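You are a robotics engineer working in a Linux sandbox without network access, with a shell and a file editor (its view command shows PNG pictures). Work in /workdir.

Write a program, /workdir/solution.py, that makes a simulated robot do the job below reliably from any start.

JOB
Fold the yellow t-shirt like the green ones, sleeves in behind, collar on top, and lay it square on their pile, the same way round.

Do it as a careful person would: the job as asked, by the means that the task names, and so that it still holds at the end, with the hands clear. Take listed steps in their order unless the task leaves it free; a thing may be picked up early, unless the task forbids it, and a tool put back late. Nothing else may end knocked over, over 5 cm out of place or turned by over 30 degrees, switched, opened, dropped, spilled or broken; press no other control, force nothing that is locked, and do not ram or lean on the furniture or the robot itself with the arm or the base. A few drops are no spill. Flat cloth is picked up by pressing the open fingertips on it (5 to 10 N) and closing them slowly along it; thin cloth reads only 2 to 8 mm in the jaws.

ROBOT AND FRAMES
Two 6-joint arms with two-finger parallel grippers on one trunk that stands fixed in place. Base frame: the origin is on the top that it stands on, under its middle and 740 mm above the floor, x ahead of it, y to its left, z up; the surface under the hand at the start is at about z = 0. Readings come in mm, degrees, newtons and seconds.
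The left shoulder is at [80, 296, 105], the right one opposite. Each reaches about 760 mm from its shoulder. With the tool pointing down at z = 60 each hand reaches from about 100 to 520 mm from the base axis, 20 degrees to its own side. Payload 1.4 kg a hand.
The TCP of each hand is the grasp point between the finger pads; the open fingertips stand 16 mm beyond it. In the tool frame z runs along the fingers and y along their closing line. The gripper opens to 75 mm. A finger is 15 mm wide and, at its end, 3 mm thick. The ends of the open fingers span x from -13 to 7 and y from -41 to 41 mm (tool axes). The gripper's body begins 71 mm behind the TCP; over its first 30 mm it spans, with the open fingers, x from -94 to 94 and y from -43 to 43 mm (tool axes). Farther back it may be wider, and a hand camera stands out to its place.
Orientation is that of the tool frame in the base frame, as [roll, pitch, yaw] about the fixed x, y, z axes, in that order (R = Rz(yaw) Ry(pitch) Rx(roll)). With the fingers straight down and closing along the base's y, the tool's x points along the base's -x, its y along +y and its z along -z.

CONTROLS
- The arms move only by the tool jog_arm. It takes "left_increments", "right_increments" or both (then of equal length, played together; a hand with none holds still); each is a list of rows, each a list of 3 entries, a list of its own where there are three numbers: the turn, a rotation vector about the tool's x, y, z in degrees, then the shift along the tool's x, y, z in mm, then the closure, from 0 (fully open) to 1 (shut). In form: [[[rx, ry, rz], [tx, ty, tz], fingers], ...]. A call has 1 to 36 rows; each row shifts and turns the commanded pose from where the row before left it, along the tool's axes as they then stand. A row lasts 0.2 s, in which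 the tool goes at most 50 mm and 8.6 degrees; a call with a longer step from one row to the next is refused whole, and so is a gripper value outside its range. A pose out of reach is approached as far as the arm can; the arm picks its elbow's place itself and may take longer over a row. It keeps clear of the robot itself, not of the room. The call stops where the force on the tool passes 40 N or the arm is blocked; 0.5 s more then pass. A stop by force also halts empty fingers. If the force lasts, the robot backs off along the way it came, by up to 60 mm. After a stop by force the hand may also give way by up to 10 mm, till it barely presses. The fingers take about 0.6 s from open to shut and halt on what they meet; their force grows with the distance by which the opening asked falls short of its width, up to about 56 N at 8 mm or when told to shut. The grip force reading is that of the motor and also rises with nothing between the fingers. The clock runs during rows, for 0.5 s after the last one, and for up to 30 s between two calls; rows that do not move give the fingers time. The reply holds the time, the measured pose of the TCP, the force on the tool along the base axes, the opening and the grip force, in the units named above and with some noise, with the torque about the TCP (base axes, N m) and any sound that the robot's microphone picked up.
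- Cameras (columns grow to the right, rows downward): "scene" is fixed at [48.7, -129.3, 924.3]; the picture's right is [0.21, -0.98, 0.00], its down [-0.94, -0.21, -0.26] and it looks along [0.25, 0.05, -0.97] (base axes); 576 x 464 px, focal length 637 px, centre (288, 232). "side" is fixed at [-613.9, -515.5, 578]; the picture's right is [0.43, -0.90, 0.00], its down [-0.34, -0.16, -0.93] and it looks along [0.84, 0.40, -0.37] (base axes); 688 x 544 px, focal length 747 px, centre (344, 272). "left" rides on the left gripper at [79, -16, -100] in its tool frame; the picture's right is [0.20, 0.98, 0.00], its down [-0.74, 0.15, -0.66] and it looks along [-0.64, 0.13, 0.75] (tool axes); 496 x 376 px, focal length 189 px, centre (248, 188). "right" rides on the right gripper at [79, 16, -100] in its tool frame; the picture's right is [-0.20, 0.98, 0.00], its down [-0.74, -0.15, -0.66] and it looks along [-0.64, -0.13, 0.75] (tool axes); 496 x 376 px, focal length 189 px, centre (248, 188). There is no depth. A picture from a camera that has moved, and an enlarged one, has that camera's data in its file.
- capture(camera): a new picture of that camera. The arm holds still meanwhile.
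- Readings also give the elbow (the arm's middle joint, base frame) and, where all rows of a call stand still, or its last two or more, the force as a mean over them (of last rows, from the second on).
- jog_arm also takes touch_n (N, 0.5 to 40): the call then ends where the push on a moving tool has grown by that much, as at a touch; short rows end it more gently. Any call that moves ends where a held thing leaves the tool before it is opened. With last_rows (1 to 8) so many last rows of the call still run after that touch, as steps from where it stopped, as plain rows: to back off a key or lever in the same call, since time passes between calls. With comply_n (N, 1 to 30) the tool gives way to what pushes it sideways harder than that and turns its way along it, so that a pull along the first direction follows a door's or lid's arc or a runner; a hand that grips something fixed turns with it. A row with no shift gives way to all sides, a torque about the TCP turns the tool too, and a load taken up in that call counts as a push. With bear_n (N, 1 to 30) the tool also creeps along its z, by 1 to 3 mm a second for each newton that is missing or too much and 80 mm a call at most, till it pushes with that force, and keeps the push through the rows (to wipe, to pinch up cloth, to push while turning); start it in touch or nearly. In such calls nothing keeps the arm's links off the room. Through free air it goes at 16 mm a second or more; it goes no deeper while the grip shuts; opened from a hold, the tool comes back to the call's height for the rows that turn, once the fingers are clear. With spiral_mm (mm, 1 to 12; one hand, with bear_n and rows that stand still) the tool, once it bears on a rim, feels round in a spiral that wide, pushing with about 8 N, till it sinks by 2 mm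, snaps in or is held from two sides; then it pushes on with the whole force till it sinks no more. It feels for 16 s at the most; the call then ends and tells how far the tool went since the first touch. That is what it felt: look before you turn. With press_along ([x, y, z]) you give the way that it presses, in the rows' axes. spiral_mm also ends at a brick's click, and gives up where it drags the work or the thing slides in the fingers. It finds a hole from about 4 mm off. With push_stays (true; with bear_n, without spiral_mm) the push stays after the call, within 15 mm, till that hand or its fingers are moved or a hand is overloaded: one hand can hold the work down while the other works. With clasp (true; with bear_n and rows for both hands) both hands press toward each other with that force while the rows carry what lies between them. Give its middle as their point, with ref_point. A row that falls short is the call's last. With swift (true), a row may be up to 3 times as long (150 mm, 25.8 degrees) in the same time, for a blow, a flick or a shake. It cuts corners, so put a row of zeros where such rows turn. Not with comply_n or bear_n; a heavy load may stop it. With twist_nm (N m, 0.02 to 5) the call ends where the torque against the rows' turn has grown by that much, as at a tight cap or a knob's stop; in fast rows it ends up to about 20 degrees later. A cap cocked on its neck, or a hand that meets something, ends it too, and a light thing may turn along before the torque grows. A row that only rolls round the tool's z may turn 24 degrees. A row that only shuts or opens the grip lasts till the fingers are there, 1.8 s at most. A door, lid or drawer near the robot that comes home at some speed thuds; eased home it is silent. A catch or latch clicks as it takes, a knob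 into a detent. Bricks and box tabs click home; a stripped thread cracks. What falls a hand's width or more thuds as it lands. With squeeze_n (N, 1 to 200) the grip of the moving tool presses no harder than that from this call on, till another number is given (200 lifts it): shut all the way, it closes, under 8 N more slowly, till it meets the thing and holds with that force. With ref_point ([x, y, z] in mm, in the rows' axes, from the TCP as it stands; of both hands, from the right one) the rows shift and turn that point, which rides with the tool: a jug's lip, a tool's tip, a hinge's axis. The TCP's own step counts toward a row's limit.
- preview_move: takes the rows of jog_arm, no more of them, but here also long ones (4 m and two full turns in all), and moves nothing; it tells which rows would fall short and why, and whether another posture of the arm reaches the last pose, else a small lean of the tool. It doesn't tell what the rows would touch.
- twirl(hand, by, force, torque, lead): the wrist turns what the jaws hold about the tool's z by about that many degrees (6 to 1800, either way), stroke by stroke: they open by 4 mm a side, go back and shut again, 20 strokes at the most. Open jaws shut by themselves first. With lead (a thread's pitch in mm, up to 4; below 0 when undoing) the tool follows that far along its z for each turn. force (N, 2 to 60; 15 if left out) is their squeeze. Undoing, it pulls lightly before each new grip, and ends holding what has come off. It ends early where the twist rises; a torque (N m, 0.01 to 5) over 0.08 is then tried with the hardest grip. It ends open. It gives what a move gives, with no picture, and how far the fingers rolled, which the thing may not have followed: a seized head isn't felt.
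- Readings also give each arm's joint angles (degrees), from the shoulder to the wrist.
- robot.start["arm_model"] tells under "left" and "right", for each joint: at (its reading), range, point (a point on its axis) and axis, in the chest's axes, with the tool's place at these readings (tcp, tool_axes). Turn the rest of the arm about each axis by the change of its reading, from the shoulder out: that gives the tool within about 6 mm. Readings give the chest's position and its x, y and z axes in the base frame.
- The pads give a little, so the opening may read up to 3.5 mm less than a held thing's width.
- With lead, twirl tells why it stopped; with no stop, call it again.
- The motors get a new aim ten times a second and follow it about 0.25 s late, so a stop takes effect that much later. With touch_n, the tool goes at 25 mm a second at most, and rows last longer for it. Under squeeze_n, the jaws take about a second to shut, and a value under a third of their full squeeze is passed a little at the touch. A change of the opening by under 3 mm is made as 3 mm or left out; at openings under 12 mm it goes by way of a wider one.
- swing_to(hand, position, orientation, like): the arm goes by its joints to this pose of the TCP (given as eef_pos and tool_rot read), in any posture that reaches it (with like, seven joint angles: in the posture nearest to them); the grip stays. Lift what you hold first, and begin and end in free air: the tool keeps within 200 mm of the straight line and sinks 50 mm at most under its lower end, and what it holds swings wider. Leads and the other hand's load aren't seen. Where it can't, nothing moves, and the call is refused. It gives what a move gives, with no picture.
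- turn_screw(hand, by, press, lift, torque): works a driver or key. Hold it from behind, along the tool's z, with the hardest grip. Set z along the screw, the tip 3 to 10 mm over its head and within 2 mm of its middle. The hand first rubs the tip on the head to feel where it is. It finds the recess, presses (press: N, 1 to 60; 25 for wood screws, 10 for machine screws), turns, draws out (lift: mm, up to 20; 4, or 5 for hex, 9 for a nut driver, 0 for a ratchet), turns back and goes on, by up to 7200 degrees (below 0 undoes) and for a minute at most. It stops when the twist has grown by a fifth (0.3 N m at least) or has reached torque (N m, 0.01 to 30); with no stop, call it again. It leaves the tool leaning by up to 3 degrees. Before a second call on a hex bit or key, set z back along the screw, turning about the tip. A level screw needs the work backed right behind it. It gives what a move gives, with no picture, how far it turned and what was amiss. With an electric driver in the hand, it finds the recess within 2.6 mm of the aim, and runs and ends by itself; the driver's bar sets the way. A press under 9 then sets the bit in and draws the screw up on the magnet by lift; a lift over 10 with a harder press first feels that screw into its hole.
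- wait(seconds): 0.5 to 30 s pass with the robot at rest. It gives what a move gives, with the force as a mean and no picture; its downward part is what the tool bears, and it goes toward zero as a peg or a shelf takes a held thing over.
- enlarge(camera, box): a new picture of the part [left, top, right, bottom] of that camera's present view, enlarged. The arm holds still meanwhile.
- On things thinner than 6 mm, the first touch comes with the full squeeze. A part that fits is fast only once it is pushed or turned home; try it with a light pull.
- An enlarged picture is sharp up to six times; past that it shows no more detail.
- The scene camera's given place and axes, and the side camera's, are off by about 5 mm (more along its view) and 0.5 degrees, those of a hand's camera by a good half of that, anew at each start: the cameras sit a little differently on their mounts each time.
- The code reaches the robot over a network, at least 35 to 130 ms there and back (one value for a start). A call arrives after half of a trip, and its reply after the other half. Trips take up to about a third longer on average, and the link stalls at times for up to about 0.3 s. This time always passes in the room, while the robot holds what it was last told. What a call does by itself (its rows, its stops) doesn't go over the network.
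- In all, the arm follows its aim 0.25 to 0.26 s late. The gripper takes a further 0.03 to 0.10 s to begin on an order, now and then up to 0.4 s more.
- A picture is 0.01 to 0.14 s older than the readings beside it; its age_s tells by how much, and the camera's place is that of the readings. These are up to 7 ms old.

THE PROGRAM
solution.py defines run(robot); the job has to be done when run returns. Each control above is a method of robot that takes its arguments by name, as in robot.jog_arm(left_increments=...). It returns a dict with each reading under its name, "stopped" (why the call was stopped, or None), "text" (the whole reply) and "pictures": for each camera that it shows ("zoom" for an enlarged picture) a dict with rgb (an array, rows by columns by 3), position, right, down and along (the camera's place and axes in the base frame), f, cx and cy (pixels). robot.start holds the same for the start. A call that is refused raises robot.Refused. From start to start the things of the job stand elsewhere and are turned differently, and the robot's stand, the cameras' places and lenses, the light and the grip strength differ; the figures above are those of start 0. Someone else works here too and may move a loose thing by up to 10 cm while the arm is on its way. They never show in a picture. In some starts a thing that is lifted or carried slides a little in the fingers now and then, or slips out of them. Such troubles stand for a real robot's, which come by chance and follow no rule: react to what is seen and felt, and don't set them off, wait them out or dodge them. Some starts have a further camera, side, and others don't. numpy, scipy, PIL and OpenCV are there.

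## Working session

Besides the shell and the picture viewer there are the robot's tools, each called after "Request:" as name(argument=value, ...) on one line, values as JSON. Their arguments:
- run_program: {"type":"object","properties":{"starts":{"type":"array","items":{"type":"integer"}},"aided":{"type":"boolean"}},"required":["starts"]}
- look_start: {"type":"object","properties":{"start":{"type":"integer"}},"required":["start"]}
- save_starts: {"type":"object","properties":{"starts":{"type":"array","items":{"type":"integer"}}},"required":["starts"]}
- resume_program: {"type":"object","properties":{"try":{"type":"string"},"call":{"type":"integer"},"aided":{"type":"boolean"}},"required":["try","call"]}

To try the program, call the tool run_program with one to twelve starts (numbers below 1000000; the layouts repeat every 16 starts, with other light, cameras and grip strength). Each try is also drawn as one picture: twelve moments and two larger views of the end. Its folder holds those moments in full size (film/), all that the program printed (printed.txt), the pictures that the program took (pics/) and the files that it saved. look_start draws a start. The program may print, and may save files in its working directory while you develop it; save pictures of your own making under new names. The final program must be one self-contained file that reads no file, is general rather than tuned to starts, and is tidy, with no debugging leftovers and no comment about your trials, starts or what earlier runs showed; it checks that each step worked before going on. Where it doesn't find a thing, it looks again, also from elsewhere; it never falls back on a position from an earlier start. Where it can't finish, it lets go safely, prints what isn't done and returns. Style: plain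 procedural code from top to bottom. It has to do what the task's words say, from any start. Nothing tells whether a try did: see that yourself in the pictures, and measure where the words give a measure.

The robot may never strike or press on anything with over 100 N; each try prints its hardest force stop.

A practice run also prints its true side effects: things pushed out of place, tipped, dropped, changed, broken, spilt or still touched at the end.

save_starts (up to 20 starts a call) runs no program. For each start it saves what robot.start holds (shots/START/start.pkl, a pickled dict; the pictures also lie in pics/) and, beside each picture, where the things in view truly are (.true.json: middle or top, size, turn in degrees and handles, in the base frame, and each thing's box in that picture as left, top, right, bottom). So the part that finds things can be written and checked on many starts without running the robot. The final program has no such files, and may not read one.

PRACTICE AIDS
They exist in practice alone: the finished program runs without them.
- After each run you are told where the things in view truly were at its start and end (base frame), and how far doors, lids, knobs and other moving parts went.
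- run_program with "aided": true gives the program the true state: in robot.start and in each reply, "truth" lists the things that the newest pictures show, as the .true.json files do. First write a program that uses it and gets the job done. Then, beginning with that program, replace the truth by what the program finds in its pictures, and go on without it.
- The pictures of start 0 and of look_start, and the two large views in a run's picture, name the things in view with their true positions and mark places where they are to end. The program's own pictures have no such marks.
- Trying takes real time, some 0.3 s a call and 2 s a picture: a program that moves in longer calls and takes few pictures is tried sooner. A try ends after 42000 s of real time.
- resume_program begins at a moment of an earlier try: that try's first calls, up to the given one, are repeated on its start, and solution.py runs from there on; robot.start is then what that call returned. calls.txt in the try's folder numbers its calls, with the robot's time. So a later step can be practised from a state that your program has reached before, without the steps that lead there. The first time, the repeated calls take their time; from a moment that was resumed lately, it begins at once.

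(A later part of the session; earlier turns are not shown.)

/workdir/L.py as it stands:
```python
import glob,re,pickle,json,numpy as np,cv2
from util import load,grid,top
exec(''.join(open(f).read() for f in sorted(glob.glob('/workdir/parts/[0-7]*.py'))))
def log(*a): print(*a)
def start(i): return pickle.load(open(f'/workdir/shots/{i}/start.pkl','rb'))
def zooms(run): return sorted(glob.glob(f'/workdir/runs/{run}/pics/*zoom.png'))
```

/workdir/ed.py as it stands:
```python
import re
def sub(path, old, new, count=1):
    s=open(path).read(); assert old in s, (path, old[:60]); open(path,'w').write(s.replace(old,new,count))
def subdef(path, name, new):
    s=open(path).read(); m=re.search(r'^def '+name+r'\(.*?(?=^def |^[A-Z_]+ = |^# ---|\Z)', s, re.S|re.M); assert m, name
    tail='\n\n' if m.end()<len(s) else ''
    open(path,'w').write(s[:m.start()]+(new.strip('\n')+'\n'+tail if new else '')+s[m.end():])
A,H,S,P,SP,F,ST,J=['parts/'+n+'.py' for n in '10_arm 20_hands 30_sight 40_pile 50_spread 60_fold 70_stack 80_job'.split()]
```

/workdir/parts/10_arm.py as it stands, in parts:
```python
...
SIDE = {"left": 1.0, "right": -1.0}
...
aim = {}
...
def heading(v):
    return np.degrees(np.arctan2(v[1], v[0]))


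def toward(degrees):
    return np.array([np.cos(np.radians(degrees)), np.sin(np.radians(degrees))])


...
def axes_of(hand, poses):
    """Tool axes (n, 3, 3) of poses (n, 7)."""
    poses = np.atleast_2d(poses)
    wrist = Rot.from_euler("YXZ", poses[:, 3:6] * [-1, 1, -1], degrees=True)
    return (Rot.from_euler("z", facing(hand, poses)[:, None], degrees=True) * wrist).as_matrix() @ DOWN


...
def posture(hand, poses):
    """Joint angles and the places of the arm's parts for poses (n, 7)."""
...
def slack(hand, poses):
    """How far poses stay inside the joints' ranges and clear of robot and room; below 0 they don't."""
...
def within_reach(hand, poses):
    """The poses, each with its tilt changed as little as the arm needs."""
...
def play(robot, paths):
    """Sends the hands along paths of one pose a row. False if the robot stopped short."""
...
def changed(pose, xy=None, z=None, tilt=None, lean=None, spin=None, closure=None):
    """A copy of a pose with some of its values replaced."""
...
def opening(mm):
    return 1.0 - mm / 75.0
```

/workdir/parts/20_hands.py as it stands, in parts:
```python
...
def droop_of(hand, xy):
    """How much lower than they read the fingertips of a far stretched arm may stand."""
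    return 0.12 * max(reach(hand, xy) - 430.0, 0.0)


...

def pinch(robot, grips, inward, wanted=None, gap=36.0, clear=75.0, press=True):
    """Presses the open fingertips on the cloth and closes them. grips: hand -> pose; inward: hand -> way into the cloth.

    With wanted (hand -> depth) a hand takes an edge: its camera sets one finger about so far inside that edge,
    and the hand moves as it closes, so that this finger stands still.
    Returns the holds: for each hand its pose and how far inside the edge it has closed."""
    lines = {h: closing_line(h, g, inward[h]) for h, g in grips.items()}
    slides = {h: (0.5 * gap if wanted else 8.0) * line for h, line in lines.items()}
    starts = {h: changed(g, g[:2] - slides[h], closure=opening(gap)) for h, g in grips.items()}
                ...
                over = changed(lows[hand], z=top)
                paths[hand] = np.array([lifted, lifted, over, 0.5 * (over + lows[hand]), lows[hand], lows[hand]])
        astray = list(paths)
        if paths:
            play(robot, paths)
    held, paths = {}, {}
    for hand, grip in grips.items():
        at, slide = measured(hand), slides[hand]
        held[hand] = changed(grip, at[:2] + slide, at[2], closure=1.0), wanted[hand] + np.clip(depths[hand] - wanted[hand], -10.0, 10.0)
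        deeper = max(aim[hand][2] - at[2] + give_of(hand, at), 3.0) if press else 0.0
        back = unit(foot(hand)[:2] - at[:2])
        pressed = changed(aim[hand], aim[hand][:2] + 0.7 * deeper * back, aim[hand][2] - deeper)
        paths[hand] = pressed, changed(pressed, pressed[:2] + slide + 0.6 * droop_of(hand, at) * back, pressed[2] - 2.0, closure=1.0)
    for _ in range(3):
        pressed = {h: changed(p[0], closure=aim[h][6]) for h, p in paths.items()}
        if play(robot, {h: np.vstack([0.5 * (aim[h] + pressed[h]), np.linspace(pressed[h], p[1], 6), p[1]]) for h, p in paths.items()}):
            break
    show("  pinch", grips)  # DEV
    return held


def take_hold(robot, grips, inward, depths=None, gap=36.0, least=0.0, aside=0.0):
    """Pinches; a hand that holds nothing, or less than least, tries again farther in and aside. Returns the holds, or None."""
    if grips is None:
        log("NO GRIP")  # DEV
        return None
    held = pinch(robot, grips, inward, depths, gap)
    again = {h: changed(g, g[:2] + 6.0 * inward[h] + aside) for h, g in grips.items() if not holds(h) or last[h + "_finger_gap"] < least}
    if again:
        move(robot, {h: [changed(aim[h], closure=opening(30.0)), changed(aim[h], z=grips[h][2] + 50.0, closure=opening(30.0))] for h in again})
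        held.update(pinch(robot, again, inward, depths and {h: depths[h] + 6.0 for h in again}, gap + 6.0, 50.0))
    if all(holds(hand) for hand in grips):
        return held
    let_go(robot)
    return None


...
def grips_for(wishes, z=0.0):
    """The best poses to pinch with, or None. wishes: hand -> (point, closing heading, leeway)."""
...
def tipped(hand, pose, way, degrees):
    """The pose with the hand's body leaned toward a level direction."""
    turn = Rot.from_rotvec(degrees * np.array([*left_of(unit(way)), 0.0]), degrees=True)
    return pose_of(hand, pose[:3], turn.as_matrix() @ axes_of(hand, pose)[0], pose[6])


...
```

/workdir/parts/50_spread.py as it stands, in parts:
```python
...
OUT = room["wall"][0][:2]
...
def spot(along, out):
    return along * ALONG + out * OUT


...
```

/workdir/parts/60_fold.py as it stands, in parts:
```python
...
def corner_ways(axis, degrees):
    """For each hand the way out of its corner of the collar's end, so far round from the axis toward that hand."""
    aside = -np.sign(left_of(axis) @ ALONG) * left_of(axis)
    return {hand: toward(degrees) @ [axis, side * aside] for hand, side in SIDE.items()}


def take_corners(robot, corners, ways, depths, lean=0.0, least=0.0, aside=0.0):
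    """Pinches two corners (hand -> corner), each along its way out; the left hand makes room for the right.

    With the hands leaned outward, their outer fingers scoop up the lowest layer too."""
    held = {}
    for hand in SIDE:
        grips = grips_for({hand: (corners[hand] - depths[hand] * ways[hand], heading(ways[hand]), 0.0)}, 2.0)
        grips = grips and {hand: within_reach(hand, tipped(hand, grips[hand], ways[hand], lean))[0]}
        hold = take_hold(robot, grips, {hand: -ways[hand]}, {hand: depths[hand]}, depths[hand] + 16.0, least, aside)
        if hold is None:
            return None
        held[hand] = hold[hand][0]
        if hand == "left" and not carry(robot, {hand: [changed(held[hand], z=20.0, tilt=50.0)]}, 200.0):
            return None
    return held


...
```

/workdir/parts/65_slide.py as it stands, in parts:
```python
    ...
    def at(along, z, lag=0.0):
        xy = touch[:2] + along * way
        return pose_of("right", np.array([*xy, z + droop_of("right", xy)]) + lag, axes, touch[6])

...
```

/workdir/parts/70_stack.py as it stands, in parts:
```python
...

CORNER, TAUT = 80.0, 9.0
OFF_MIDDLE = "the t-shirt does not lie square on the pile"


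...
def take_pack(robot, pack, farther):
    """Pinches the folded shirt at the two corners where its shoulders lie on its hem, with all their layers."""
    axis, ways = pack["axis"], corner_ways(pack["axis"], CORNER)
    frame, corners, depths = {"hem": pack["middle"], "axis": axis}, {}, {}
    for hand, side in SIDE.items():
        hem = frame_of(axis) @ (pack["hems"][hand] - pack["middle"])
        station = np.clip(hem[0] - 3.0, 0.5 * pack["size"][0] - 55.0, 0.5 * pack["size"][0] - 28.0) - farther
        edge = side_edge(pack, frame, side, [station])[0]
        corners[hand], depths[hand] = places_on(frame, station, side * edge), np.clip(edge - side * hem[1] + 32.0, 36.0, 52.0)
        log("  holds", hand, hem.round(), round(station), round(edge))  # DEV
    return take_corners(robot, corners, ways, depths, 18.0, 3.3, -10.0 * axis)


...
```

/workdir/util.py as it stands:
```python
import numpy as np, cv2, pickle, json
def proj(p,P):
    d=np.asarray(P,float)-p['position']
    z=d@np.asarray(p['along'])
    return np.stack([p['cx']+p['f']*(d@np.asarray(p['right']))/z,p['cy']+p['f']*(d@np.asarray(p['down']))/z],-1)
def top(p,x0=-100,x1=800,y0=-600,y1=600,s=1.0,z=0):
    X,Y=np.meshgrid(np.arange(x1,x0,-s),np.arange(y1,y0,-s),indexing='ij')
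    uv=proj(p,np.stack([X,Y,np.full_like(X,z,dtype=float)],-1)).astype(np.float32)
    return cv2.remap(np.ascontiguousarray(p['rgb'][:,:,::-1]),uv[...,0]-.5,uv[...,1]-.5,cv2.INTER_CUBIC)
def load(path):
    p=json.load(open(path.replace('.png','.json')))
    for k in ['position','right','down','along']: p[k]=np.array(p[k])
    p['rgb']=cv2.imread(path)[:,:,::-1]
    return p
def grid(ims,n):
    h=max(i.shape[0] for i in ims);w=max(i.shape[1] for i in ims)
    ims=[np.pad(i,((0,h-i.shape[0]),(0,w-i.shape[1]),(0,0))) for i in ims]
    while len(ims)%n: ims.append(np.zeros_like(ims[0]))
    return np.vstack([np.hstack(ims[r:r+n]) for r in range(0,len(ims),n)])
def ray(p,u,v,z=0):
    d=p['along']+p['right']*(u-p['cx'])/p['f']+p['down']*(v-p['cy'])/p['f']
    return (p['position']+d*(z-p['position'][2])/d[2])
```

```bash
cd /workdir && cp -r parts parts_036 && python - <<'E'
from ed import *
sub(H,'def pinch(robot, grips, inward, wanted=None, gap=36.0, clear=75.0, press=True):','''def closing_path(hand, pressed, slide, roll):
    """Poses in which the fingers close while the hand slides by so much that the inner one stands still.

    Meanwhile the hand may roll outward, so that the outer finger keeps to the table and ends under the cloth."""
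    path = []
    for s in np.linspace(0.0, 1.0, 6 + int(roll / 5.0)):
        turn = roll * min(1.25 * s, 1.0) ** 1.5
        pose = changed(pressed, pressed[:2] + (1.0 - (1.0 - s) * toward(1.3 * turn)[0]) * slide, pressed[2] - 2.0 * s,
                       closure=aim[hand][6] + s * (1.0 - aim[hand][6]))
        if roll:
            pose = tipped(hand, pose, -slide, turn)
            pose[3] = within_reach(hand, changed(pose, z=20.0))[0, 3]
        path.append(pose)
    return np.array([0.5 * (aim[hand] + path[0])] + path + path[-1:])


def pinch(robot, grips, inward, wanted=None, gap=36.0, clear=75.0, press=True, roll=0.0):''')
sub(H,'''        held[hand] = changed(grip, at[:2] + slide, at[2], closure=1.0), wanted[hand] + np.clip(depths[hand] - wanted[hand], -10.0, 10.0)
''','')
sub(H,'''        pressed = changed(aim[hand], aim[hand][:2] + 0.7 * deeper * back, aim[hand][2] - deeper)
        paths[hand] = pressed, changed(pressed, pressed[:2] + slide + 0.6 * droop_of(hand, at) * back, pressed[2] - 2.0, closure=1.0)
    for _ in range(3):
        pressed = {h: changed(p[0], closure=aim[h][6]) for h, p in paths.items()}
        if play(robot, {h: np.vstack([0.5 * (aim[h] + pressed[h]), np.linspace(pressed[h], p[1], 6), p[1]]) for h, p in paths.items()}):
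            break
''','''        pressed = changed(aim[hand], aim[hand][:2] + 0.7 * deeper * back, aim[hand][2] - deeper)
        paths[hand] = closing_path(hand, pressed, slide + 0.6 * droop_of(hand, at) * back, roll)
        held[hand] = (changed(paths[hand][-1] if roll else grip, at[:2] + slide, at[2], closure=1.0),
                      wanted[hand] + np.clip(depths[hand] - wanted[hand], -10.0, 10.0))
    for _ in range(3):
        if play(robot, paths):
            break
        paths = {h: np.vstack([np.linspace(aim[h], path[-1], 7)[1:], path[-1]]) for h, path in paths.items()}
''')
sub(H,'def take_hold(robot, grips, inward, depths=None, gap=36.0, least=0.0, aside=0.0):','def take_hold(robot, grips, inward, depths=None, gap=36.0, least=0.0, aside=0.0, roll=0.0):')
sub(H,'held = pinch(robot, grips, inward, depths, gap)','held = pinch(robot, grips, inward, depths, gap, roll=roll)')
sub(H,'gap + 6.0, 50.0))','gap + 6.0, 50.0, roll=roll))')
sub(F,'def take_corners(robot, corners, ways, depths, lean=0.0, least=0.0, aside=0.0):','def take_corners(robot, corners, ways, depths, lean=0.0, least=0.0, aside=0.0, roll=0.0):')
sub(F,'depths[hand] + 16.0, least, aside)','depths[hand] + 16.0, least, aside, roll)')
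sub(ST,'return take_corners(robot, corners, ways, depths, 18.0, 3.3, -10.0 * axis)','return take_corners(robot, corners, ways, depths, LEAN, 3.3, -10.0 * axis, ROLL)')
sub(ST,'CORNER, TAUT = 80.0, 9.0\n','CORNER, TAUT = 80.0, 9.0\nLEAN, ROLL = 14.0, 34.0\n')
E
python - <<'E'
from L import *
ways=corner_ways(OUT,CORNER)
for h,s in SIDE.items():
    c=spot(213-s*93,300); g=grips_for({h:(c-42*ways[h],heading(ways[h]),0.0)},2.0)[h]; g=within_reach(h,tipped(h,g,ways[h],14.))[0]; g[6]=opening(60); aim[h]=g
    P=closing_path(h,changed(g,z=-12),-30*ways[h],34.)
    for q in P[::2]:
        q=changed(q,z=4); a,st,p=posture(h,q); R=axes_of(h,q)[0]
        box=np.array([[x,y,z] for x in (-94,94) for y in (-43,43) for z in (-87,-117)])@R.T
        print(h,q.round(1),slack(h,q).round(),a.round(),[round(v[0,2]) for k,v in p.items() if k in('camera','body','motor','cuff','wrist')],box[:,2].min().round(), 'lean',np.degrees(np.arcsin(R[2,1])).round())
E
```

```text
left [320.1  96.    4.   13.5  -3.9 -74.1   0.2] [29.] [[-28.   9. 121.  37.  96. -64.]] [253, 180, 107, 120, 191] 74.0 lean -14.0
left [321.7  93.8   4.   14.7  -4.3 -74.2   0.3] [29.] [[-28.   9. 122.  35.  97. -64.]] [251, 179, 106, 120, 191] 73.0 lean -15.0
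left [325.   89.2   4.   20.   -5.7 -74.7   0.4] [28.] [[-27.   7. 126.  28.  99. -64.]] [244, 174, 103, 118, 190] 66.0 lean -21.0
left [328.6  84.2   4.   27.6  -7.6 -75.5   0.6] [25.] [[-26.   4. 133.  18. 103. -64.]] [231, 164, 97, 113, 185] 56.0 lean -29.0
left [332.1  79.2   4.   37.1  -9.6 -76.9   0.7] [20.] [[-24.   2. 142.   3. 109. -64.]] [209, 147, 88, 105, 175] 41.0 lean -38.0
left [335.3  74.8   4.   46.9 -11.5 -78.6   0.9] [14.] [[-22.   2. 150. -15. 114. -65.]] [180, 126, 75, 93, 160] 25.0 lean -48.0
left [337.6  71.6   4.   47.  -11.4 -78.5   1. ] [14.] [[-22.   3. 149. -15. 114. -66.]] [180, 126, 75, 92, 160] 25.0 lean -48.0
right [393.8  23.7   4.   12.5  16.3  -7.8   0.2] [16.] [[ 39.  45.  67.  57.  73. -14.]] [257, 185, 114, 96, 194] 48.0 lean 14.0
right [391.6  25.3   4.   12.3  17.5  -7.5   0.3] [15.] [[ 38.  45.  67.  58.  71. -14.]] [256, 184, 113, 96, 193] 46.0 lean 15.0
right [386.9  28.5   4.   11.7  22.8  -6.3   0.4] [9.] [[ 37.  47.  64.  60.  66. -15.]] [251, 178, 110, 94, 185] 40.0 lean 21.0
right [381.9  32.    4.   14.3  30.3  -4.6   0.6] [15.] [[ 35.  47.  67.  59.  58. -17.]] [241, 168, 104, 85, 175] 26.0 lean 28.0
right [376.8  35.4   4.   14.3  39.6  -2.3   0.7] [1.] [[ 33.  52.  61.  64.  48. -20.]] [225, 151, 94, 78, 153] 13.0 lean 37.0
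right [372.3  38.5   4.   21.2  49.2   0.6   0.9] [9.] [[ 30.  53.  65.  62.  38. -26.]] [203, 129, 83, 57, 130] -11.0 lean 45.0
right [369.1  40.7   4.   21.6  49.2   0.8   1. ] [12.] [[ 31.  53.  65.  61.  37. -26.]] [203, 129, 83, 56, 130] -11.0 lean 45.0
```

```bash
cd /workdir && ls && wc -l parts/*.py && cat parts/05_dev.py parts/10_arm.py parts/20_hands.py
```

```text
L.py
b.sh
bs.py
bs2.py
bv.py
ed.py
exp.py
exp_016.py
exp_side.py
fv.py
hd.py
hd2.py
hd3.py
hv.py
kin.py
m2.py
mock.py
motion.py
mv.py
packs.py
parts
parts_017
parts_018
parts_019
parts_026
parts_029
parts_030
parts_033
parts_036
parts_old
pics
pv.py
runs
rv.py
rv2.py
s1.py
s2.py
s3.py
shots
solution.py
start0
sv.py
sv2.py
t.py
t2.py
t3.py
tp.py
tq.py
util.py
v
vw.py
x_fold.py
x_hang.py
x_push.py
x_res.py
   44 parts/05_dev.py
  245 parts/10_arm.py
  259 parts/20_hands.py
  187 parts/30_sight.py
   95 parts/40_pile.py
  221 parts/50_spread.py
  174 parts/60_fold.py
   79 parts/65_slide.py
  268 parts/70_stack.py
   48 parts/80_job.py
 1620 total
CAP = 420.0
import numpy as np; np.set_printoptions(suppress=True, linewidth=250)
def log(*a):
    with open("log.txt", "a") as f:
        print(*a, file=f)


def check_paths(paths):
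    if last["time"] > CAP and not room.get("capped"):
        room["capped"] = True
        raise Unfinished("time cap")
    for h, p in paths.items():
        s = slack(h, p)
        if s.min() < -2.5: log("REACH", h, s.min().round(1), p[s.argmin()].round())
    both = [paths.get(h, aim[h][None]) for h in SIDE]
    n = max(len(b) for b in both)
    g = arms_apart(*[b[np.minimum(np.arange(n), len(b) - 1)] for b in both])
    if g.min() < 22: log("ARMS", g.min().round(), g.argmin(), n, [b[min(g.argmin(), len(b) - 1), :6].round().astype(int).tolist() for b in both])


def show(tag="", hands=("left", "right")):
    log(tag, last["time"], *[f"{h[0]} {measured(h)[:6].round().astype(int).tolist()} e{(measured(h)-aim[h])[:3].round().astype(int).tolist()} gap {last[h+'_finger_gap']}".replace(", ", ",") for h in hands])


def told(r):
    for t in r.get("truth", []):
        if "yellow" in t["name"]:
            log("   truth", str([t["own_corners"], t["neck"], t["lies_open"], t["top_z"], t["corners"]]).replace(".0,", ",").replace(".0]", "]").replace(" ", ""))
        elif "green" in t["name"] and room.get(("green", t["centre"][2] > 20)) != t["centre"]:
            room["green", t["centre"][2] > 20] = t["centre"]; log("   green", t["centre"], t["yaw"] + 90, t["tilt"])


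def boxed(b):
    log("BOX", last["time"], b["middle"].round(), round(heading(b["axis"])), b["size"].round(), round(b["fill"], 2), round(b["out"]))


def peek(robot):
    p = 0.5 * (aim["left"][:3] + aim["right"][:3]); p[2] = max(p[2] - 110, 60)
    if room.get("side"):
        u, z = project(room["side"], p); r = 230 * room["side"]["f"] / z
        told(robot.enlarge(camera="side", box=[int(max(0, u[0] - r)), int(max(0, u[1] - r)), int(min(688, u[0] + r)), int(min(544, u[1] + r))]))
    told(robot.capture(camera="right")); robot.capture(camera="left")


import cv2
import numpy as np
from scipy import interpolate, ndimage, optimize, spatial
from scipy.spatial.transform import Rotation as Rot

# ---------------------------------------------------------------- the arms
# A hand's pose is [x, y, z, tilt, lean, spin, closure]: the fingertips stand at x, y, z; the fingers
# tilt from straight down away from the arm's base, lean sideways, and spin about themselves.

SIDE = {"left": 1.0, "right": -1.0}
OTHER = {"left": "right", "right": "left"}
DOWN = np.diag([-1.0, 1.0, -1.0])
UPPER_ARM, FOREARM, FOREARM_BEND = 264.0, 252.2, 13.76
WRIST, HAND, HAND_OFFSET = 74.0, 165.7, 44.5
FINGERTIPS = np.array([-3.0, 0.0, 16.0])
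JOINT_LOW = np.array([-135.0, -83.0, 7.0, -84.0, 8.0, -113.0])
JOINT_HIGH = np.array([135.0, 113.0, 169.0, 84.0, 172.0, 113.0])
MAST = np.array([[0.0, 0.0, 0.0], [0.0, 0.0, 70.0], [-200.0, 0.0, 750.0]])
UP = np.array([0.0, 0.0, 1.0])

room = {"wall": (np.array([0.70, 0.714, 0.0]), 541.0)}
aim = {}
last = {}


class Unfinished(Exception):
    """The job cannot go on; the message tells why."""


def unit(v):
    return np.asarray(v, float) / max(np.linalg.norm(v), 1e-9)


def heading(v):
    return np.degrees(np.arctan2(v[1], v[0]))


def toward(degrees):
    return np.array([np.cos(np.radians(degrees)), np.sin(np.radians(degrees))])


def left_of(v):
    return np.array([-v[1], v[0]])


def wrap(degrees):
    return (degrees + 180.0) % 360.0 - 180.0


def foot(hand):
    return np.array([60.0, 300.0 * SIDE[hand], 0.0])


def reach(hand, p):
    return np.linalg.norm(p[:2] - foot(hand)[:2])


def facing(hand, p):
    p = np.asarray(p, float)
    return np.degrees(np.arctan2(p[..., 1] - foot(hand)[1], p[..., 0] - foot(hand)[0]))


def axes_of(hand, poses):
    """Tool axes (n, 3, 3) of poses (n, 7)."""
    poses = np.atleast_2d(poses)
    wrist = Rot.from_euler("YXZ", poses[:, 3:6] * [-1, 1, -1], degrees=True)
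    return (Rot.from_euler("z", facing(hand, poses)[:, None], degrees=True) * wrist).as_matrix() @ DOWN


def pose_of(hand, p, axes, closure):
    """The pose with the fingertips at p and these tool axes; or one pose for each of many axes."""
    turned = Rot.from_euler("z", -facing(hand, p), degrees=True) * Rot.from_matrix(axes @ DOWN)
    poses = np.zeros(np.shape(axes)[:-2] + (7,))
    poses[..., :3], poses[..., 3:6], poses[..., 6] = p, turned.as_euler("YXZ", degrees=True) * [-1, 1, -1], closure
    return poses


def posture(hand, poses):
    """Joint angles and the places of the arm's parts for poses (n, 7)."""
    poses = np.atleast_2d(poses)
    R = axes_of(hand, poses)
    p = poses[:, :3] - R @ FINGERTIPS
    x, z = R[:, :, 0], R[:, :, 2]
    root = foot(hand) + 105.0 * UP
    w = p - HAND_OFFSET * x - HAND * z - root
    yaw = np.arctan2(w[:, 1], w[:, 0])
    out = np.stack([np.cos(yaw), np.sin(yaw), 0 * yaw], 1)
    pitch = np.arctan2((z * out).sum(1), z[:, 2]) % (2 * np.pi)
    r = (w * out).sum(1) - 20.0 - WRIST * np.sin(pitch)
    h = w[:, 2] - WRIST * np.cos(pitch)
    cosine = (r * r + h * h - UPPER_ARM ** 2 - FOREARM ** 2) / (2 * UPPER_ARM * FOREARM)
    bend = np.arccos(np.clip(cosine, -1, 1))
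    shoulder = np.arctan2(r, h) - np.arctan2(FOREARM * np.sin(bend), UPPER_ARM + FOREARM * np.cos(bend))
    elbow = bend + np.radians(FOREARM_BEND)
    x0 = np.cos(pitch)[:, None] * out - np.sin(pitch)[:, None] * UP
    roll = np.arctan2((x * np.cross(z, x0)).sum(1), (x * x0).sum(1))
    swing = np.arccos(np.clip((z * np.cross(UP, out)).sum(1), -1, 1))
    angles = np.degrees(np.stack([yaw, shoulder, elbow, pitch - shoulder - elbow, swing, roll], 1))
    parts = {
        "shoulder": root + 20.0 * out,
        "elbow": root + (20.0 + UPPER_ARM * np.sin(shoulder))[:, None] * out + UPPER_ARM * np.cos(shoulder)[:, None] * UP,
        "wrist": root + (20.0 + r)[:, None] * out + h[:, None] * UP,
        "cuff": root + w,
        "body": p + R @ np.array([-44.0, 0.0, -90.0]),
        "camera": p + R @ np.array([79.0, -16.0 * SIDE[hand], -100.0]),
        "motor": root + w - 50.0 * x0,
        "tip": poses[:, :3],
    }
    return angles, 200.0 * (np.interp(poses[:, 2], [15.0, 40.0, 160.0], [0.68, 0.84, 0.95]) - cosine), parts


def segment_distance(p, a, b):
    d = b - a
    s = np.clip(((p - a) * d).sum(-1) / (d * d).sum(-1), 0, 1)
    return np.linalg.norm(p - a - s[..., None] * d, axis=-1)


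def slack(hand, poses):
    """How far poses stay inside the joints' ranges and clear of robot and room; below 0 they don't."""
    angles, stretch, parts = posture(hand, poses)
    normal, wall = room["wall"]
    gaps = [segment_distance(parts["camera"], parts["shoulder"], parts["elbow"]) - 62.0,
            np.linalg.norm(parts["camera"] - parts["shoulder"], axis=1) - 85.0,
            parts["camera"][:, 2] - 32.0, parts["body"][:, 2] - 48.0]
    for name, radius in (("tip", 22.0), ("camera", 28.0), ("body", 62.0), ("cuff", 50.0), ("motor", 45.0), ("wrist", 55.0)):
        at = parts[name]
        gaps += [wall - 10.0 - radius - at @ normal,
                 segment_distance(at, foot(hand), foot(hand) + 105.0 * UP) - 45.0 - radius,
                 segment_distance(at, MAST[0], MAST[1]) - 55.0 - radius,
                 segment_distance(at, MAST[1], MAST[2]) - 28.0 - radius]
    in_range = np.minimum(angles - JOINT_LOW, JOINT_HIGH - angles).min(1)
    return np.minimum(np.minimum(in_range, stretch), np.min(gaps, axis=0) / 2.0)


def arm_balls(hand, poses):
    """The arm as a chain of balls: middles (n, m, 3) and radii (m)."""
    parts = posture(hand, poses)[2]
    balls = [(parts["camera"], 26.0), (parts["body"], 60.0), (parts["cuff"], 48.0), (parts["motor"], 42.0), (parts["tip"], 14.0),
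             (0.5 * (parts["tip"] + parts["body"]), 38.0)]
    for a, b in (("shoulder", "elbow"), ("elbow", "wrist")):
        balls += [(parts[a] + s * (parts[b] - parts[a]) + 20.0 * UP, 48.0) for s in (0.25, 0.5, 0.75, 1.0)]
    return np.stack([b[0] for b in balls], 1), np.array([b[1] for b in balls])


def arms_apart(left, right):
    """The gap between the two arms for paired poses."""
    a, ra = arm_balls("left", left)
    b, rb = arm_balls("right", right)
    return (np.linalg.norm(a[:, :, None] - b[:, None], axis=3) - ra[:, None] - rb).min((1, 2))


def within_reach(hand, poses):
    """The poses, each with its tilt changed as little as the arm needs."""
    poses = np.array(np.atleast_2d(poses), float)
    changes = np.array(sorted(np.arange(-60.0, 121.0, 3.0), key=abs))
    tried = np.repeat(poses[:, None], len(changes), 1)
    tried[:, :, 3] += changes
    room_left = slack(hand, tried.reshape(-1, 7)).reshape(len(poses), -1)
    return tried[np.arange(len(poses)), np.argmax(np.minimum(room_left, 0.0), axis=1)]


def plan_paths(routes, speed):
    """One pose a row for each hand, through its waypoints; the hands pass their waypoints together."""
    count = max(len(r) for r in routes.values())
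    points = {h: np.array([aim[h]] + [r[min(i, len(r) - 1)] for i in range(count)], float)
              for h, r in routes.items()}
    spans = np.max([np.abs(np.diff(w, axis=0) * [1, 1, 1, 3, 3, 3, 60]).max(1) for w in points.values()], axis=0)
    marks = np.concatenate([[0.0]] + [i + np.linspace(0, 1, int(s / 12.0) + 2)[1:] for i, s in enumerate(spans)])
    fine, cost = {}, np.full(len(marks) - 1, 1e-4)
    for hand, w in points.items():
        path = within_reach(hand, np.stack([np.interp(marks, np.arange(count + 1), c) for c in w.T], 1))
        path[1:-1, 3] = ndimage.uniform_filter1d(path[:, 3], 3, mode="nearest")[1:-1]
        path[0] = w[0]
        R = Rot.from_matrix(axes_of(hand, path))
        turn = np.degrees((R[:-1].inv() * R[1:]).magnitude())
        shift = np.linalg.norm(np.diff(path[:, :3] - R.apply(FINGERTIPS), axis=0), axis=1)
        cost = np.max([cost, shift / (0.2 * speed), turn / (8.0 if speed <= 245 else 16.0), np.abs(np.diff(path[:, 6])) / 0.34], axis=0)
        fine[hand] = path
    clock = np.concatenate([[0.0], np.cumsum(cost)])
    ticks = np.linspace(0, clock[-1], int(np.ceil(clock[-1] - 1e-6)) + 1)[1:]
    return {h: np.stack([np.interp(ticks, clock, c) for c in path.T], 1) for h, path in fine.items()}


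def measured(hand):
    axes = Rot.from_euler("xyz", last[hand + "_tool_rot"], degrees=True).as_matrix()
    gap = last[hand + "_finger_gap"]
    closure = 1.0 if gap < 12.0 else opening(gap)
    return pose_of(hand, np.array(last[hand + "_eef_pos"], float) + axes @ FINGERTIPS, axes, closure)


def anchor(robot, hand):
    """Makes the commanded pose known again: the hand is sent to where it stands."""
    aim[hand] = measured(hand)
    try:
        last.update(robot.swing_to(hand=hand, position=last[hand + "_eef_pos"], orientation=last[hand + "_tool_rot"]))
    except robot.Refused as e:
        log("ANCHOR", e)  # DEV
        pass


def rows_of(hand, path):
    """The rows that take a hand from where it is aimed through a path's poses."""
    poses = np.vstack([aim[hand], path])
    R = Rot.from_matrix(axes_of(hand, poses))
    turns = (R[:-1].inv() * R[1:]).as_rotvec(degrees=True)
    shifts = R[:-1].inv().apply(np.diff(poses[:, :3] - R.apply(FINGERTIPS), axis=0))
    return [[t.tolist(), s.tolist(), float(np.clip(c, 0, 1))] for t, s, c in zip(turns, shifts, poses[1:, 6])]


def play(robot, paths):
    """Sends the hands along paths of one pose a row. False if the robot stopped short."""
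    count = max(len(p) for p in paths.values())
    paths = {h: np.asarray(p)[np.minimum(np.arange(count), len(p) - 1)] for h, p in paths.items()}
    for first in range(0, count, 36):
        rows = {hand + "_increments": rows_of(hand, path[first:first + 36]) for hand, path in paths.items()}
        swift = any(np.linalg.norm(turn) > 8.55 or np.linalg.norm(shift) > 49.5 for some in rows.values() for turn, shift, _ in some)
        reply = robot.jog_arm(**rows, **({"swift": True} if swift else {}))
        last.update(reply)
        for hand, path in paths.items():
            aim[hand] = np.array(path[first:first + 36][-1])
        if reply["stopped"] or any("out of reach" in key for key in reply):
            log("STOP", reply["stopped"], [str(v)[:90] for k, v in reply.items() if "out of reach" in k], [(measured(h)[:3].round().tolist(), last[h + "_force"]) for h in paths])  # DEV
            for hand in paths:
                anchor(robot, hand)
            return False
    return True


def move(robot, routes, speed=240.0, rest=0):
    paths = plan_paths(routes, speed)
    check_paths(paths)  # DEV
    return play(robot, {h: np.vstack([p] + [p[-1:]] * rest) for h, p in paths.items()})


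def changed(pose, xy=None, z=None, tilt=None, lean=None, spin=None, closure=None):
    """A copy of a pose with some of its values replaced."""
    pose = np.array(pose, float)
    for where, value in ((slice(0, 2), xy), (2, z), (3, tilt), (4, lean), (5, spin), (6, closure)):
        if value is not None:
            pose[where] = value
    return pose


def opening(mm):
    return 1.0 - mm / 75.0


# ---------------------------------------------------------------- handling cloth

ELBOW_ROOM = 36.0


def parked(hand):
    """A pose that leaves the table free for the scene camera."""
    return np.array([*{"left": (60.0, 480.0), "right": (130.0, -510.0)}[hand], 110.0, 0.0, 0.0, 0.0, opening(40)])


def ready(hand):
    """The pose by way of which a hand leaves its parking place and returns to it."""
    return changed(parked(hand), xy=foot(hand)[:2] + [190.0, -20.0 * SIDE[hand]], z=130.0)


def grip_choices(hand, xy, closing, leeway, z):
    """Poses that pinch at a point along a heading, as (cost, pose), best first."""
    ways = np.array([(closing + half + turn, tilt, lean, abs(turn), abs(lean))
                     for half in (0.0, 180.0) for turn in np.arange(-leeway, leeway + 1.0, 15.0)
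                     for tilt in np.arange(-60.0, 61.0, 5.0) for lean in (0.0, -10.0, 10.0, -20.0, 20.0)])
    axes = Rot.from_euler("ZYX", np.stack([ways[:, 0] - 90.0, -ways[:, 1], ways[:, 2]], 1), degrees=True).as_matrix() @ DOWN
    poses = pose_of(hand, np.array([xy[0], xy[1], z]), axes, 0.0)
    out = 10.0 * unit(xy - foot(hand)[:2])
    fits = np.min([slack(hand, poses + [*step, 0, 0, 0, 0]) for step in ((0, 0, 0), (*out, 30), (*-out, 30))], axis=0) >= 0
    radial = np.abs(np.sin(np.radians(poses[:, 5]))) * max(reach(hand, xy) - 380.0, 0.0)
    cost = np.abs(ways[:, 1]) + 4.0 * ways[:, 4] + 0.35 * ways[:, 3] + 0.04 * np.abs(poses[:, 5]) + 0.4 * radial
    return [(cost[i], poses[i]) for i in np.argsort(cost) if fits[i]]


def holds(hand):
    return 0.8 < last[hand + "_finger_gap"] < 25.0 and aim[hand][6] > 0.99


def route_to(hand, pose, clear):
    """Waypoints through free air to a pose."""
    route = [changed(aim[hand], z=max(aim[hand][2], clear))]
    if SIDE[hand] * (aim[hand][1] - foot(hand)[1]) > 60.0 and aim[hand][0] < 200.0:
        route.append(changed(ready(hand), spin=0.4 * pose[5], closure=pose[6]))
    return route + [changed(pose, z=max(pose[2], clear)), pose]


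def give_of(hand, xy):
    """How far beyond the fingertips the soft arm has to be sent to press with about 7 N."""
    return 13.0 + 0.04 * max(reach(hand, xy) - 240.0, 0.0)


def droop_of(hand, xy):
    """How much lower than they read the fingertips of a far stretched arm may stand."""
    return 0.12 * max(reach(hand, xy) - 430.0, 0.0)


def closing_line(hand, pose, way):
    """The level direction in which the fingers close, the one of its two senses that lies nearer to way."""
    line = unit(axes_of(hand, pose)[0, :2, 1])
    return line if line @ way > 0 else -line


def closing_path(hand, pressed, slide, roll):
    """Poses in which the fingers close while the hand slides by so much that the inner one stands still.

    Meanwhile the hand may roll outward, so that the outer finger keeps to the table and ends under the cloth."""
    path = []
    for s in np.linspace(0.0, 1.0, 6 + int(roll / 5.0)):
        turn = roll * min(1.25 * s, 1.0) ** 1.5
        pose = changed(pressed, pressed[:2] + (1.0 - (1.0 - s) * toward(1.3 * turn)[0]) * slide, pressed[2] - 2.0 * s,
                       closure=aim[hand][6] + s * (1.0 - aim[hand][6]))
        if roll:
            pose = tipped(hand, pose, -slide, turn)
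            pose[3] = within_reach(hand, changed(pose, z=20.0))[0, 3]
        path.append(pose)
    return np.array([0.5 * (aim[hand] + path[0])] + path + path[-1:])


def pinch(robot, grips, inward, wanted=None, gap=36.0, clear=75.0, press=True, roll=0.0):
    """Presses the open fingertips on the cloth and closes them. grips: hand -> pose; inward: hand -> way into the cloth.

    With wanted (hand -> depth) a hand takes an edge: its camera sets one finger about so far inside that edge,
    and the hand moves as it closes, so that this finger stands still.
    Returns the holds: for each hand its pose and how far inside the edge it has closed."""
    lines = {h: closing_line(h, g, inward[h]) for h, g in grips.items()}
    slides = {h: (0.5 * gap if wanted else 8.0) * line for h, line in lines.items()}
    starts = {h: changed(g, g[:2] - slides[h], closure=opening(gap)) for h, g in grips.items()}
    hovers = {h: changed(s, z=s[2] + 20.0 + droop_of(h, s)) for h, s in starts.items()}
    routes = {h: route_to(h, hover, starts[h][2] + clear) for h, hover in hovers.items()}
    longest = max(len(r) for r in routes.values())
    if not move(robot, {h: r[:1] * (longest - len(r)) + r for h, r in routes.items()}, speed=300.0):
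        return {}
    show("  hover", grips)  # DEV
    lows = {h: changed(s, s[:2] - 0.5 * np.clip(measured(h)[:2] - s[:2], -12.0, 12.0),
                       s[2] + (7.0 - 0.8 * give_of(h, s) + 0.5 * droop_of(h, s) if press else 0.0)) for h, s in starts.items()}
    play(robot, {h: np.array([0.5 * (hovers[h] + low), low, low]) for h, low in lows.items()})
    wanted, astray = wanted or dict.fromkeys(grips, 0.0), list(grips) if wanted else []
    depths = dict(wanted)
    for moves_left in (2, 1, 0):
        paths = {}
        for hand in astray:
            inside = edge_under(robot.capture(camera=hand)["pictures"][hand], measured(hand)[:3], lines[hand])
            depths[hand] = wanted[hand] if inside is None else inside + 0.5 * gap
            log("  edge", hand, inside, measured(hand)[:3].round())  # DEV
            if abs(wanted[hand] - depths[hand]) > 7.0 and moves_left:
                top = max(hovers[hand][2], measured(hand)[2] + 16.0)
                lifted = changed(lows[hand], z=top)
                step = np.clip(wanted[hand] - depths[hand], -25.0, 25.0) * lines[hand]
                lows[hand] = within_reach(hand, changed(lows[hand], lows[hand][:2] + step))[0]
                over = changed(lows[hand], z=top)
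                paths[hand] = np.array([lifted, lifted, over, 0.5 * (over + lows[hand]), lows[hand], lows[hand]])
        astray = list(paths)
        if paths:
            play(robot, paths)
    held, paths = {}, {}
    for hand, grip in grips.items():
        at, slide = measured(hand), slides[hand]
        deeper = max(aim[hand][2] - at[2] + give_of(hand, at), 3.0) if press else 0.0
        back = unit(foot(hand)[:2] - at[:2])
        pressed = changed(aim[hand], aim[hand][:2] + 0.7 * deeper * back, aim[hand][2] - deeper)
        paths[hand] = closing_path(hand, pressed, slide + 0.6 * droop_of(hand, at) * back, roll)
        held[hand] = (changed(paths[hand][-1] if roll else grip, at[:2] + slide, at[2], closure=1.0),
                      wanted[hand] + np.clip(depths[hand] - wanted[hand], -10.0, 10.0))
    for _ in range(3):
        if play(robot, paths):
            break
        paths = {h: np.vstack([np.linspace(aim[h], path[-1], 7)[1:], path[-1]]) for h, path in paths.items()}
    show("  pinch", grips)  # DEV
    return held


def take_hold(robot, grips, inward, depths=None, gap=36.0, least=0.0, aside=0.0, roll=0.0):
    """Pinches; a hand that holds nothing, or less than least, tries again farther in and aside. Returns the holds, or None."""
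    if grips is None:
        log("NO GRIP")  # DEV
        return None
    held = pinch(robot, grips, inward, depths, gap, roll=roll)
    again = {h: changed(g, g[:2] + 6.0 * inward[h] + aside) for h, g in grips.items() if not holds(h) or last[h + "_finger_gap"] < least}
    if again:
        move(robot, {h: [changed(aim[h], closure=opening(30.0)), changed(aim[h], z=grips[h][2] + 50.0, closure=opening(30.0))] for h in again})
        held.update(pinch(robot, again, inward, depths and {h: depths[h] + 6.0 for h in again}, gap + 6.0, 50.0, roll=roll))
    if all(holds(hand) for hand in grips):
        return held
    let_go(robot)
    return None


def carry(robot, routes, speed, rest=0):
    """Moves hands that hold cloth. If one loses it or is stopped, both set it down and the answer is False."""
    if move(robot, routes, speed, rest) and all(holds(hand) for hand in routes):
        return True
    let_go(robot)
    return False


def set_down(robot, routes, speed):
    """Carries cloth along routes; their last step makes up for how far the soft arms have trailed until then."""
    if not carry(robot, {h: route[:-1] for h, route in routes.items()}, speed):
        return False
    lags = {h: np.clip(aim[h][:2] - measured(h)[:2], -12.0, 12.0) for h in routes}
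    return carry(robot, {h: [changed(route[-1], route[-1][:2] + lags[h])] for h, route in routes.items()}, 0.7 * speed)


def held_at(hand, xy, z):
    """The pose of a hand that holds cloth at a point, as upright as it can."""
    return changed(aim[hand], xy, z, tilt=min(aim[hand][3], 20.0), lean=0.0)


def is_parked(hand):
    return np.linalg.norm(aim[hand][:3] - parked(hand)[:3]) < 1.0


def park(robot, leads):
    """Sends hands to their parking places by way of leads (hand -> waypoints); one by one if they are stopped."""
    routes = {h: lead + [ready(h), parked(h)] for h, lead in leads.items() if not is_parked(h)}
    if not routes or move(robot, routes, speed=300.0):
        return
    for hand in 2 * list(routes):
        clear = changed(aim[hand], aim[hand][:2] + 0.25 * (ready(hand)[:2] - aim[hand][:2]), max(aim[hand][2], 100.0) + 20.0)
        if is_parked(hand) or move(robot, {hand: [clear, ready(hand), parked(hand)]}):
            continue
        axes = axes_of(hand, ready(hand))[0]
        try:
            last.update(robot.swing_to(hand=hand, position=(ready(hand)[:3] - axes @ FINGERTIPS).tolist(),
                                       orientation=Rot.from_matrix(axes).as_euler("xyz", degrees=True).tolist()))
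            aim[hand] = changed(ready(hand), closure=aim[hand][6])
        except robot.Refused:
            continue


def let_go(robot, away=None, gap=24.0, hands=tuple(SIDE), stay=False):
    """Lowers what the hands hold, opens them, strokes the cloth out along away (hand -> step) and parks them."""
    shut = [hand for hand in hands if aim[hand][6] > 0.9]
    high = [hand for hand in shut if holds(hand) and aim[hand][2] > 90.0]
    if high:
        move(robot, {h: [changed(aim[h], z=70.0)] for h in high})
    if shut:
        play(robot, {h: np.array([changed(aim[h], z=aim[h][2] + k, closure=opening(gap)) for k in (0.6, 1.2, 1.8)]) for h in shut})
    leads = {h: 2 * [changed(aim[h], z=max(aim[h][2], 110.0))] for h in hands}
    for hand in shut:
        off = aim[hand][:2] + (away[hand] if away else 0.0)
        leads[hand] = [changed(aim[hand], off, aim[hand][2] + (25.0 if aim[hand][3] < 60.0 else 6.0), closure=opening(gap)),
                       changed(aim[hand], off + 30.0 * unit(ready(hand)[:2] - off), aim[hand][2] + 80.0, closure=opening(gap))]
    if stay:
        move(robot, leads, speed=300.0)
    else:
        park(robot, leads)


def carried(hand, grip, xy, z, upright=1.0, turn=0.0):
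    """The pose of a hand that has carried its hold elsewhere, turned it, and come so much of the way upright."""
    spin = grip[5] + wrap(facing(hand, xy) - facing(hand, grip)) - turn
    return changed(grip, xy, z, (1.0 - upright) * grip[3], (1.0 - upright) * grip[4], spin, 1.0)


def grips_for(wishes, z=0.0):
    """The best poses to pinch with, or None. wishes: hand -> (point, closing heading, leeway)."""
    choices = {}
    for hand, (xy, closing, leeway) in wishes.items():
        choices[hand] = grip_choices(hand, np.asarray(xy, float), closing, leeway, z)[:100]
        if not choices[hand]:
            return None
    if len(choices) == 1:
        return {hand: found[0][1] for hand, found in choices.items()}
    pairs = sorted(((a + b, left, right) for a, left in choices["left"] for b, right in choices["right"]), key=lambda p: p[0])
    clear = arms_apart(np.array([p[1] for p in pairs]), np.array([p[2] for p in pairs])) >= ELBOW_ROOM
    return dict(zip(SIDE, pairs[np.argmax(clear)][1:])) if clear.any() else None


def leaned_apart(routes, gap=ELBOW_ROOM):
    """Routes of both hands, with the hands leaned and spun as little as it takes to keep the arms a gap apart."""
    leans, spins = np.array([(lean, spin) for lean in np.arange(0.0, 41.0, 5.0) for spin in (0.0, -15.0, 15.0)]).T
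    i, j = np.indices((len(leans), len(leans))).reshape(2, -1)
    cost = leans[i] ** 2 + leans[j] ** 2 + 2.0 * (spins[i] ** 2 + spins[j] ** 2)
    result = {hand: [] for hand in SIDE}
    for poses in zip(routes["left"], routes["right"]):
        hinge = np.array([*left_of(unit(poses[0][:2] - poses[1][:2])), 0.0])
        tried = []
        for hand, pose in zip(SIDE, poses):
            turns = Rot.from_rotvec(np.outer(leans, SIDE[hand] * hinge), degrees=True) * Rot.from_rotvec(np.outer(spins, UP), degrees=True)
            tried.append(within_reach(hand, pose_of(hand, pose[:3], turns.as_matrix() @ axes_of(hand, pose)[0], pose[6])))
        fits = np.minimum(slack("left", tried[0]), 0.0)[i] + np.minimum(slack("right", tried[1]), 0.0)[j]
        best = np.argmax(300.0 * (np.minimum(arms_apart(tried[0][i], tried[1][j]), gap) + 3.0 * fits) - cost)
        result["left"].append(tried[0][i[best]])
        result["right"].append(tried[1][j[best]])
    return result


def tipped(hand, pose, way, degrees):
    """The pose with the hand's body leaned toward a level direction."""
    turn = Rot.from_rotvec(degrees * np.array([*left_of(unit(way)), 0.0]), degrees=True)
    return pose_of(hand, pose[:3], turn.as_matrix() @ axes_of(hand, pose)[0], pose[6])


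def arc(hand, hold, step, end, rise, tip):
    """Waypoints that carry a held edge over by a step; the hand ends higher by end and leaned that way by tip."""
    lift = 0.5 * give_of(hand, hold)
    route = [changed(hold, z=hold[2] + lift)]
    for s in np.linspace(0.0, 1.0, 7)[1:]:
        z = hold[2] + lift + (end - lift) * s + rise * np.linalg.norm(step) * np.sin(np.pi * s)
        route.append(tipped(hand, carried(hand, hold, hold[:2] + (0.5 - 0.5 * np.cos(np.pi * s)) * step, z, s), step, tip * s))
    return route
```

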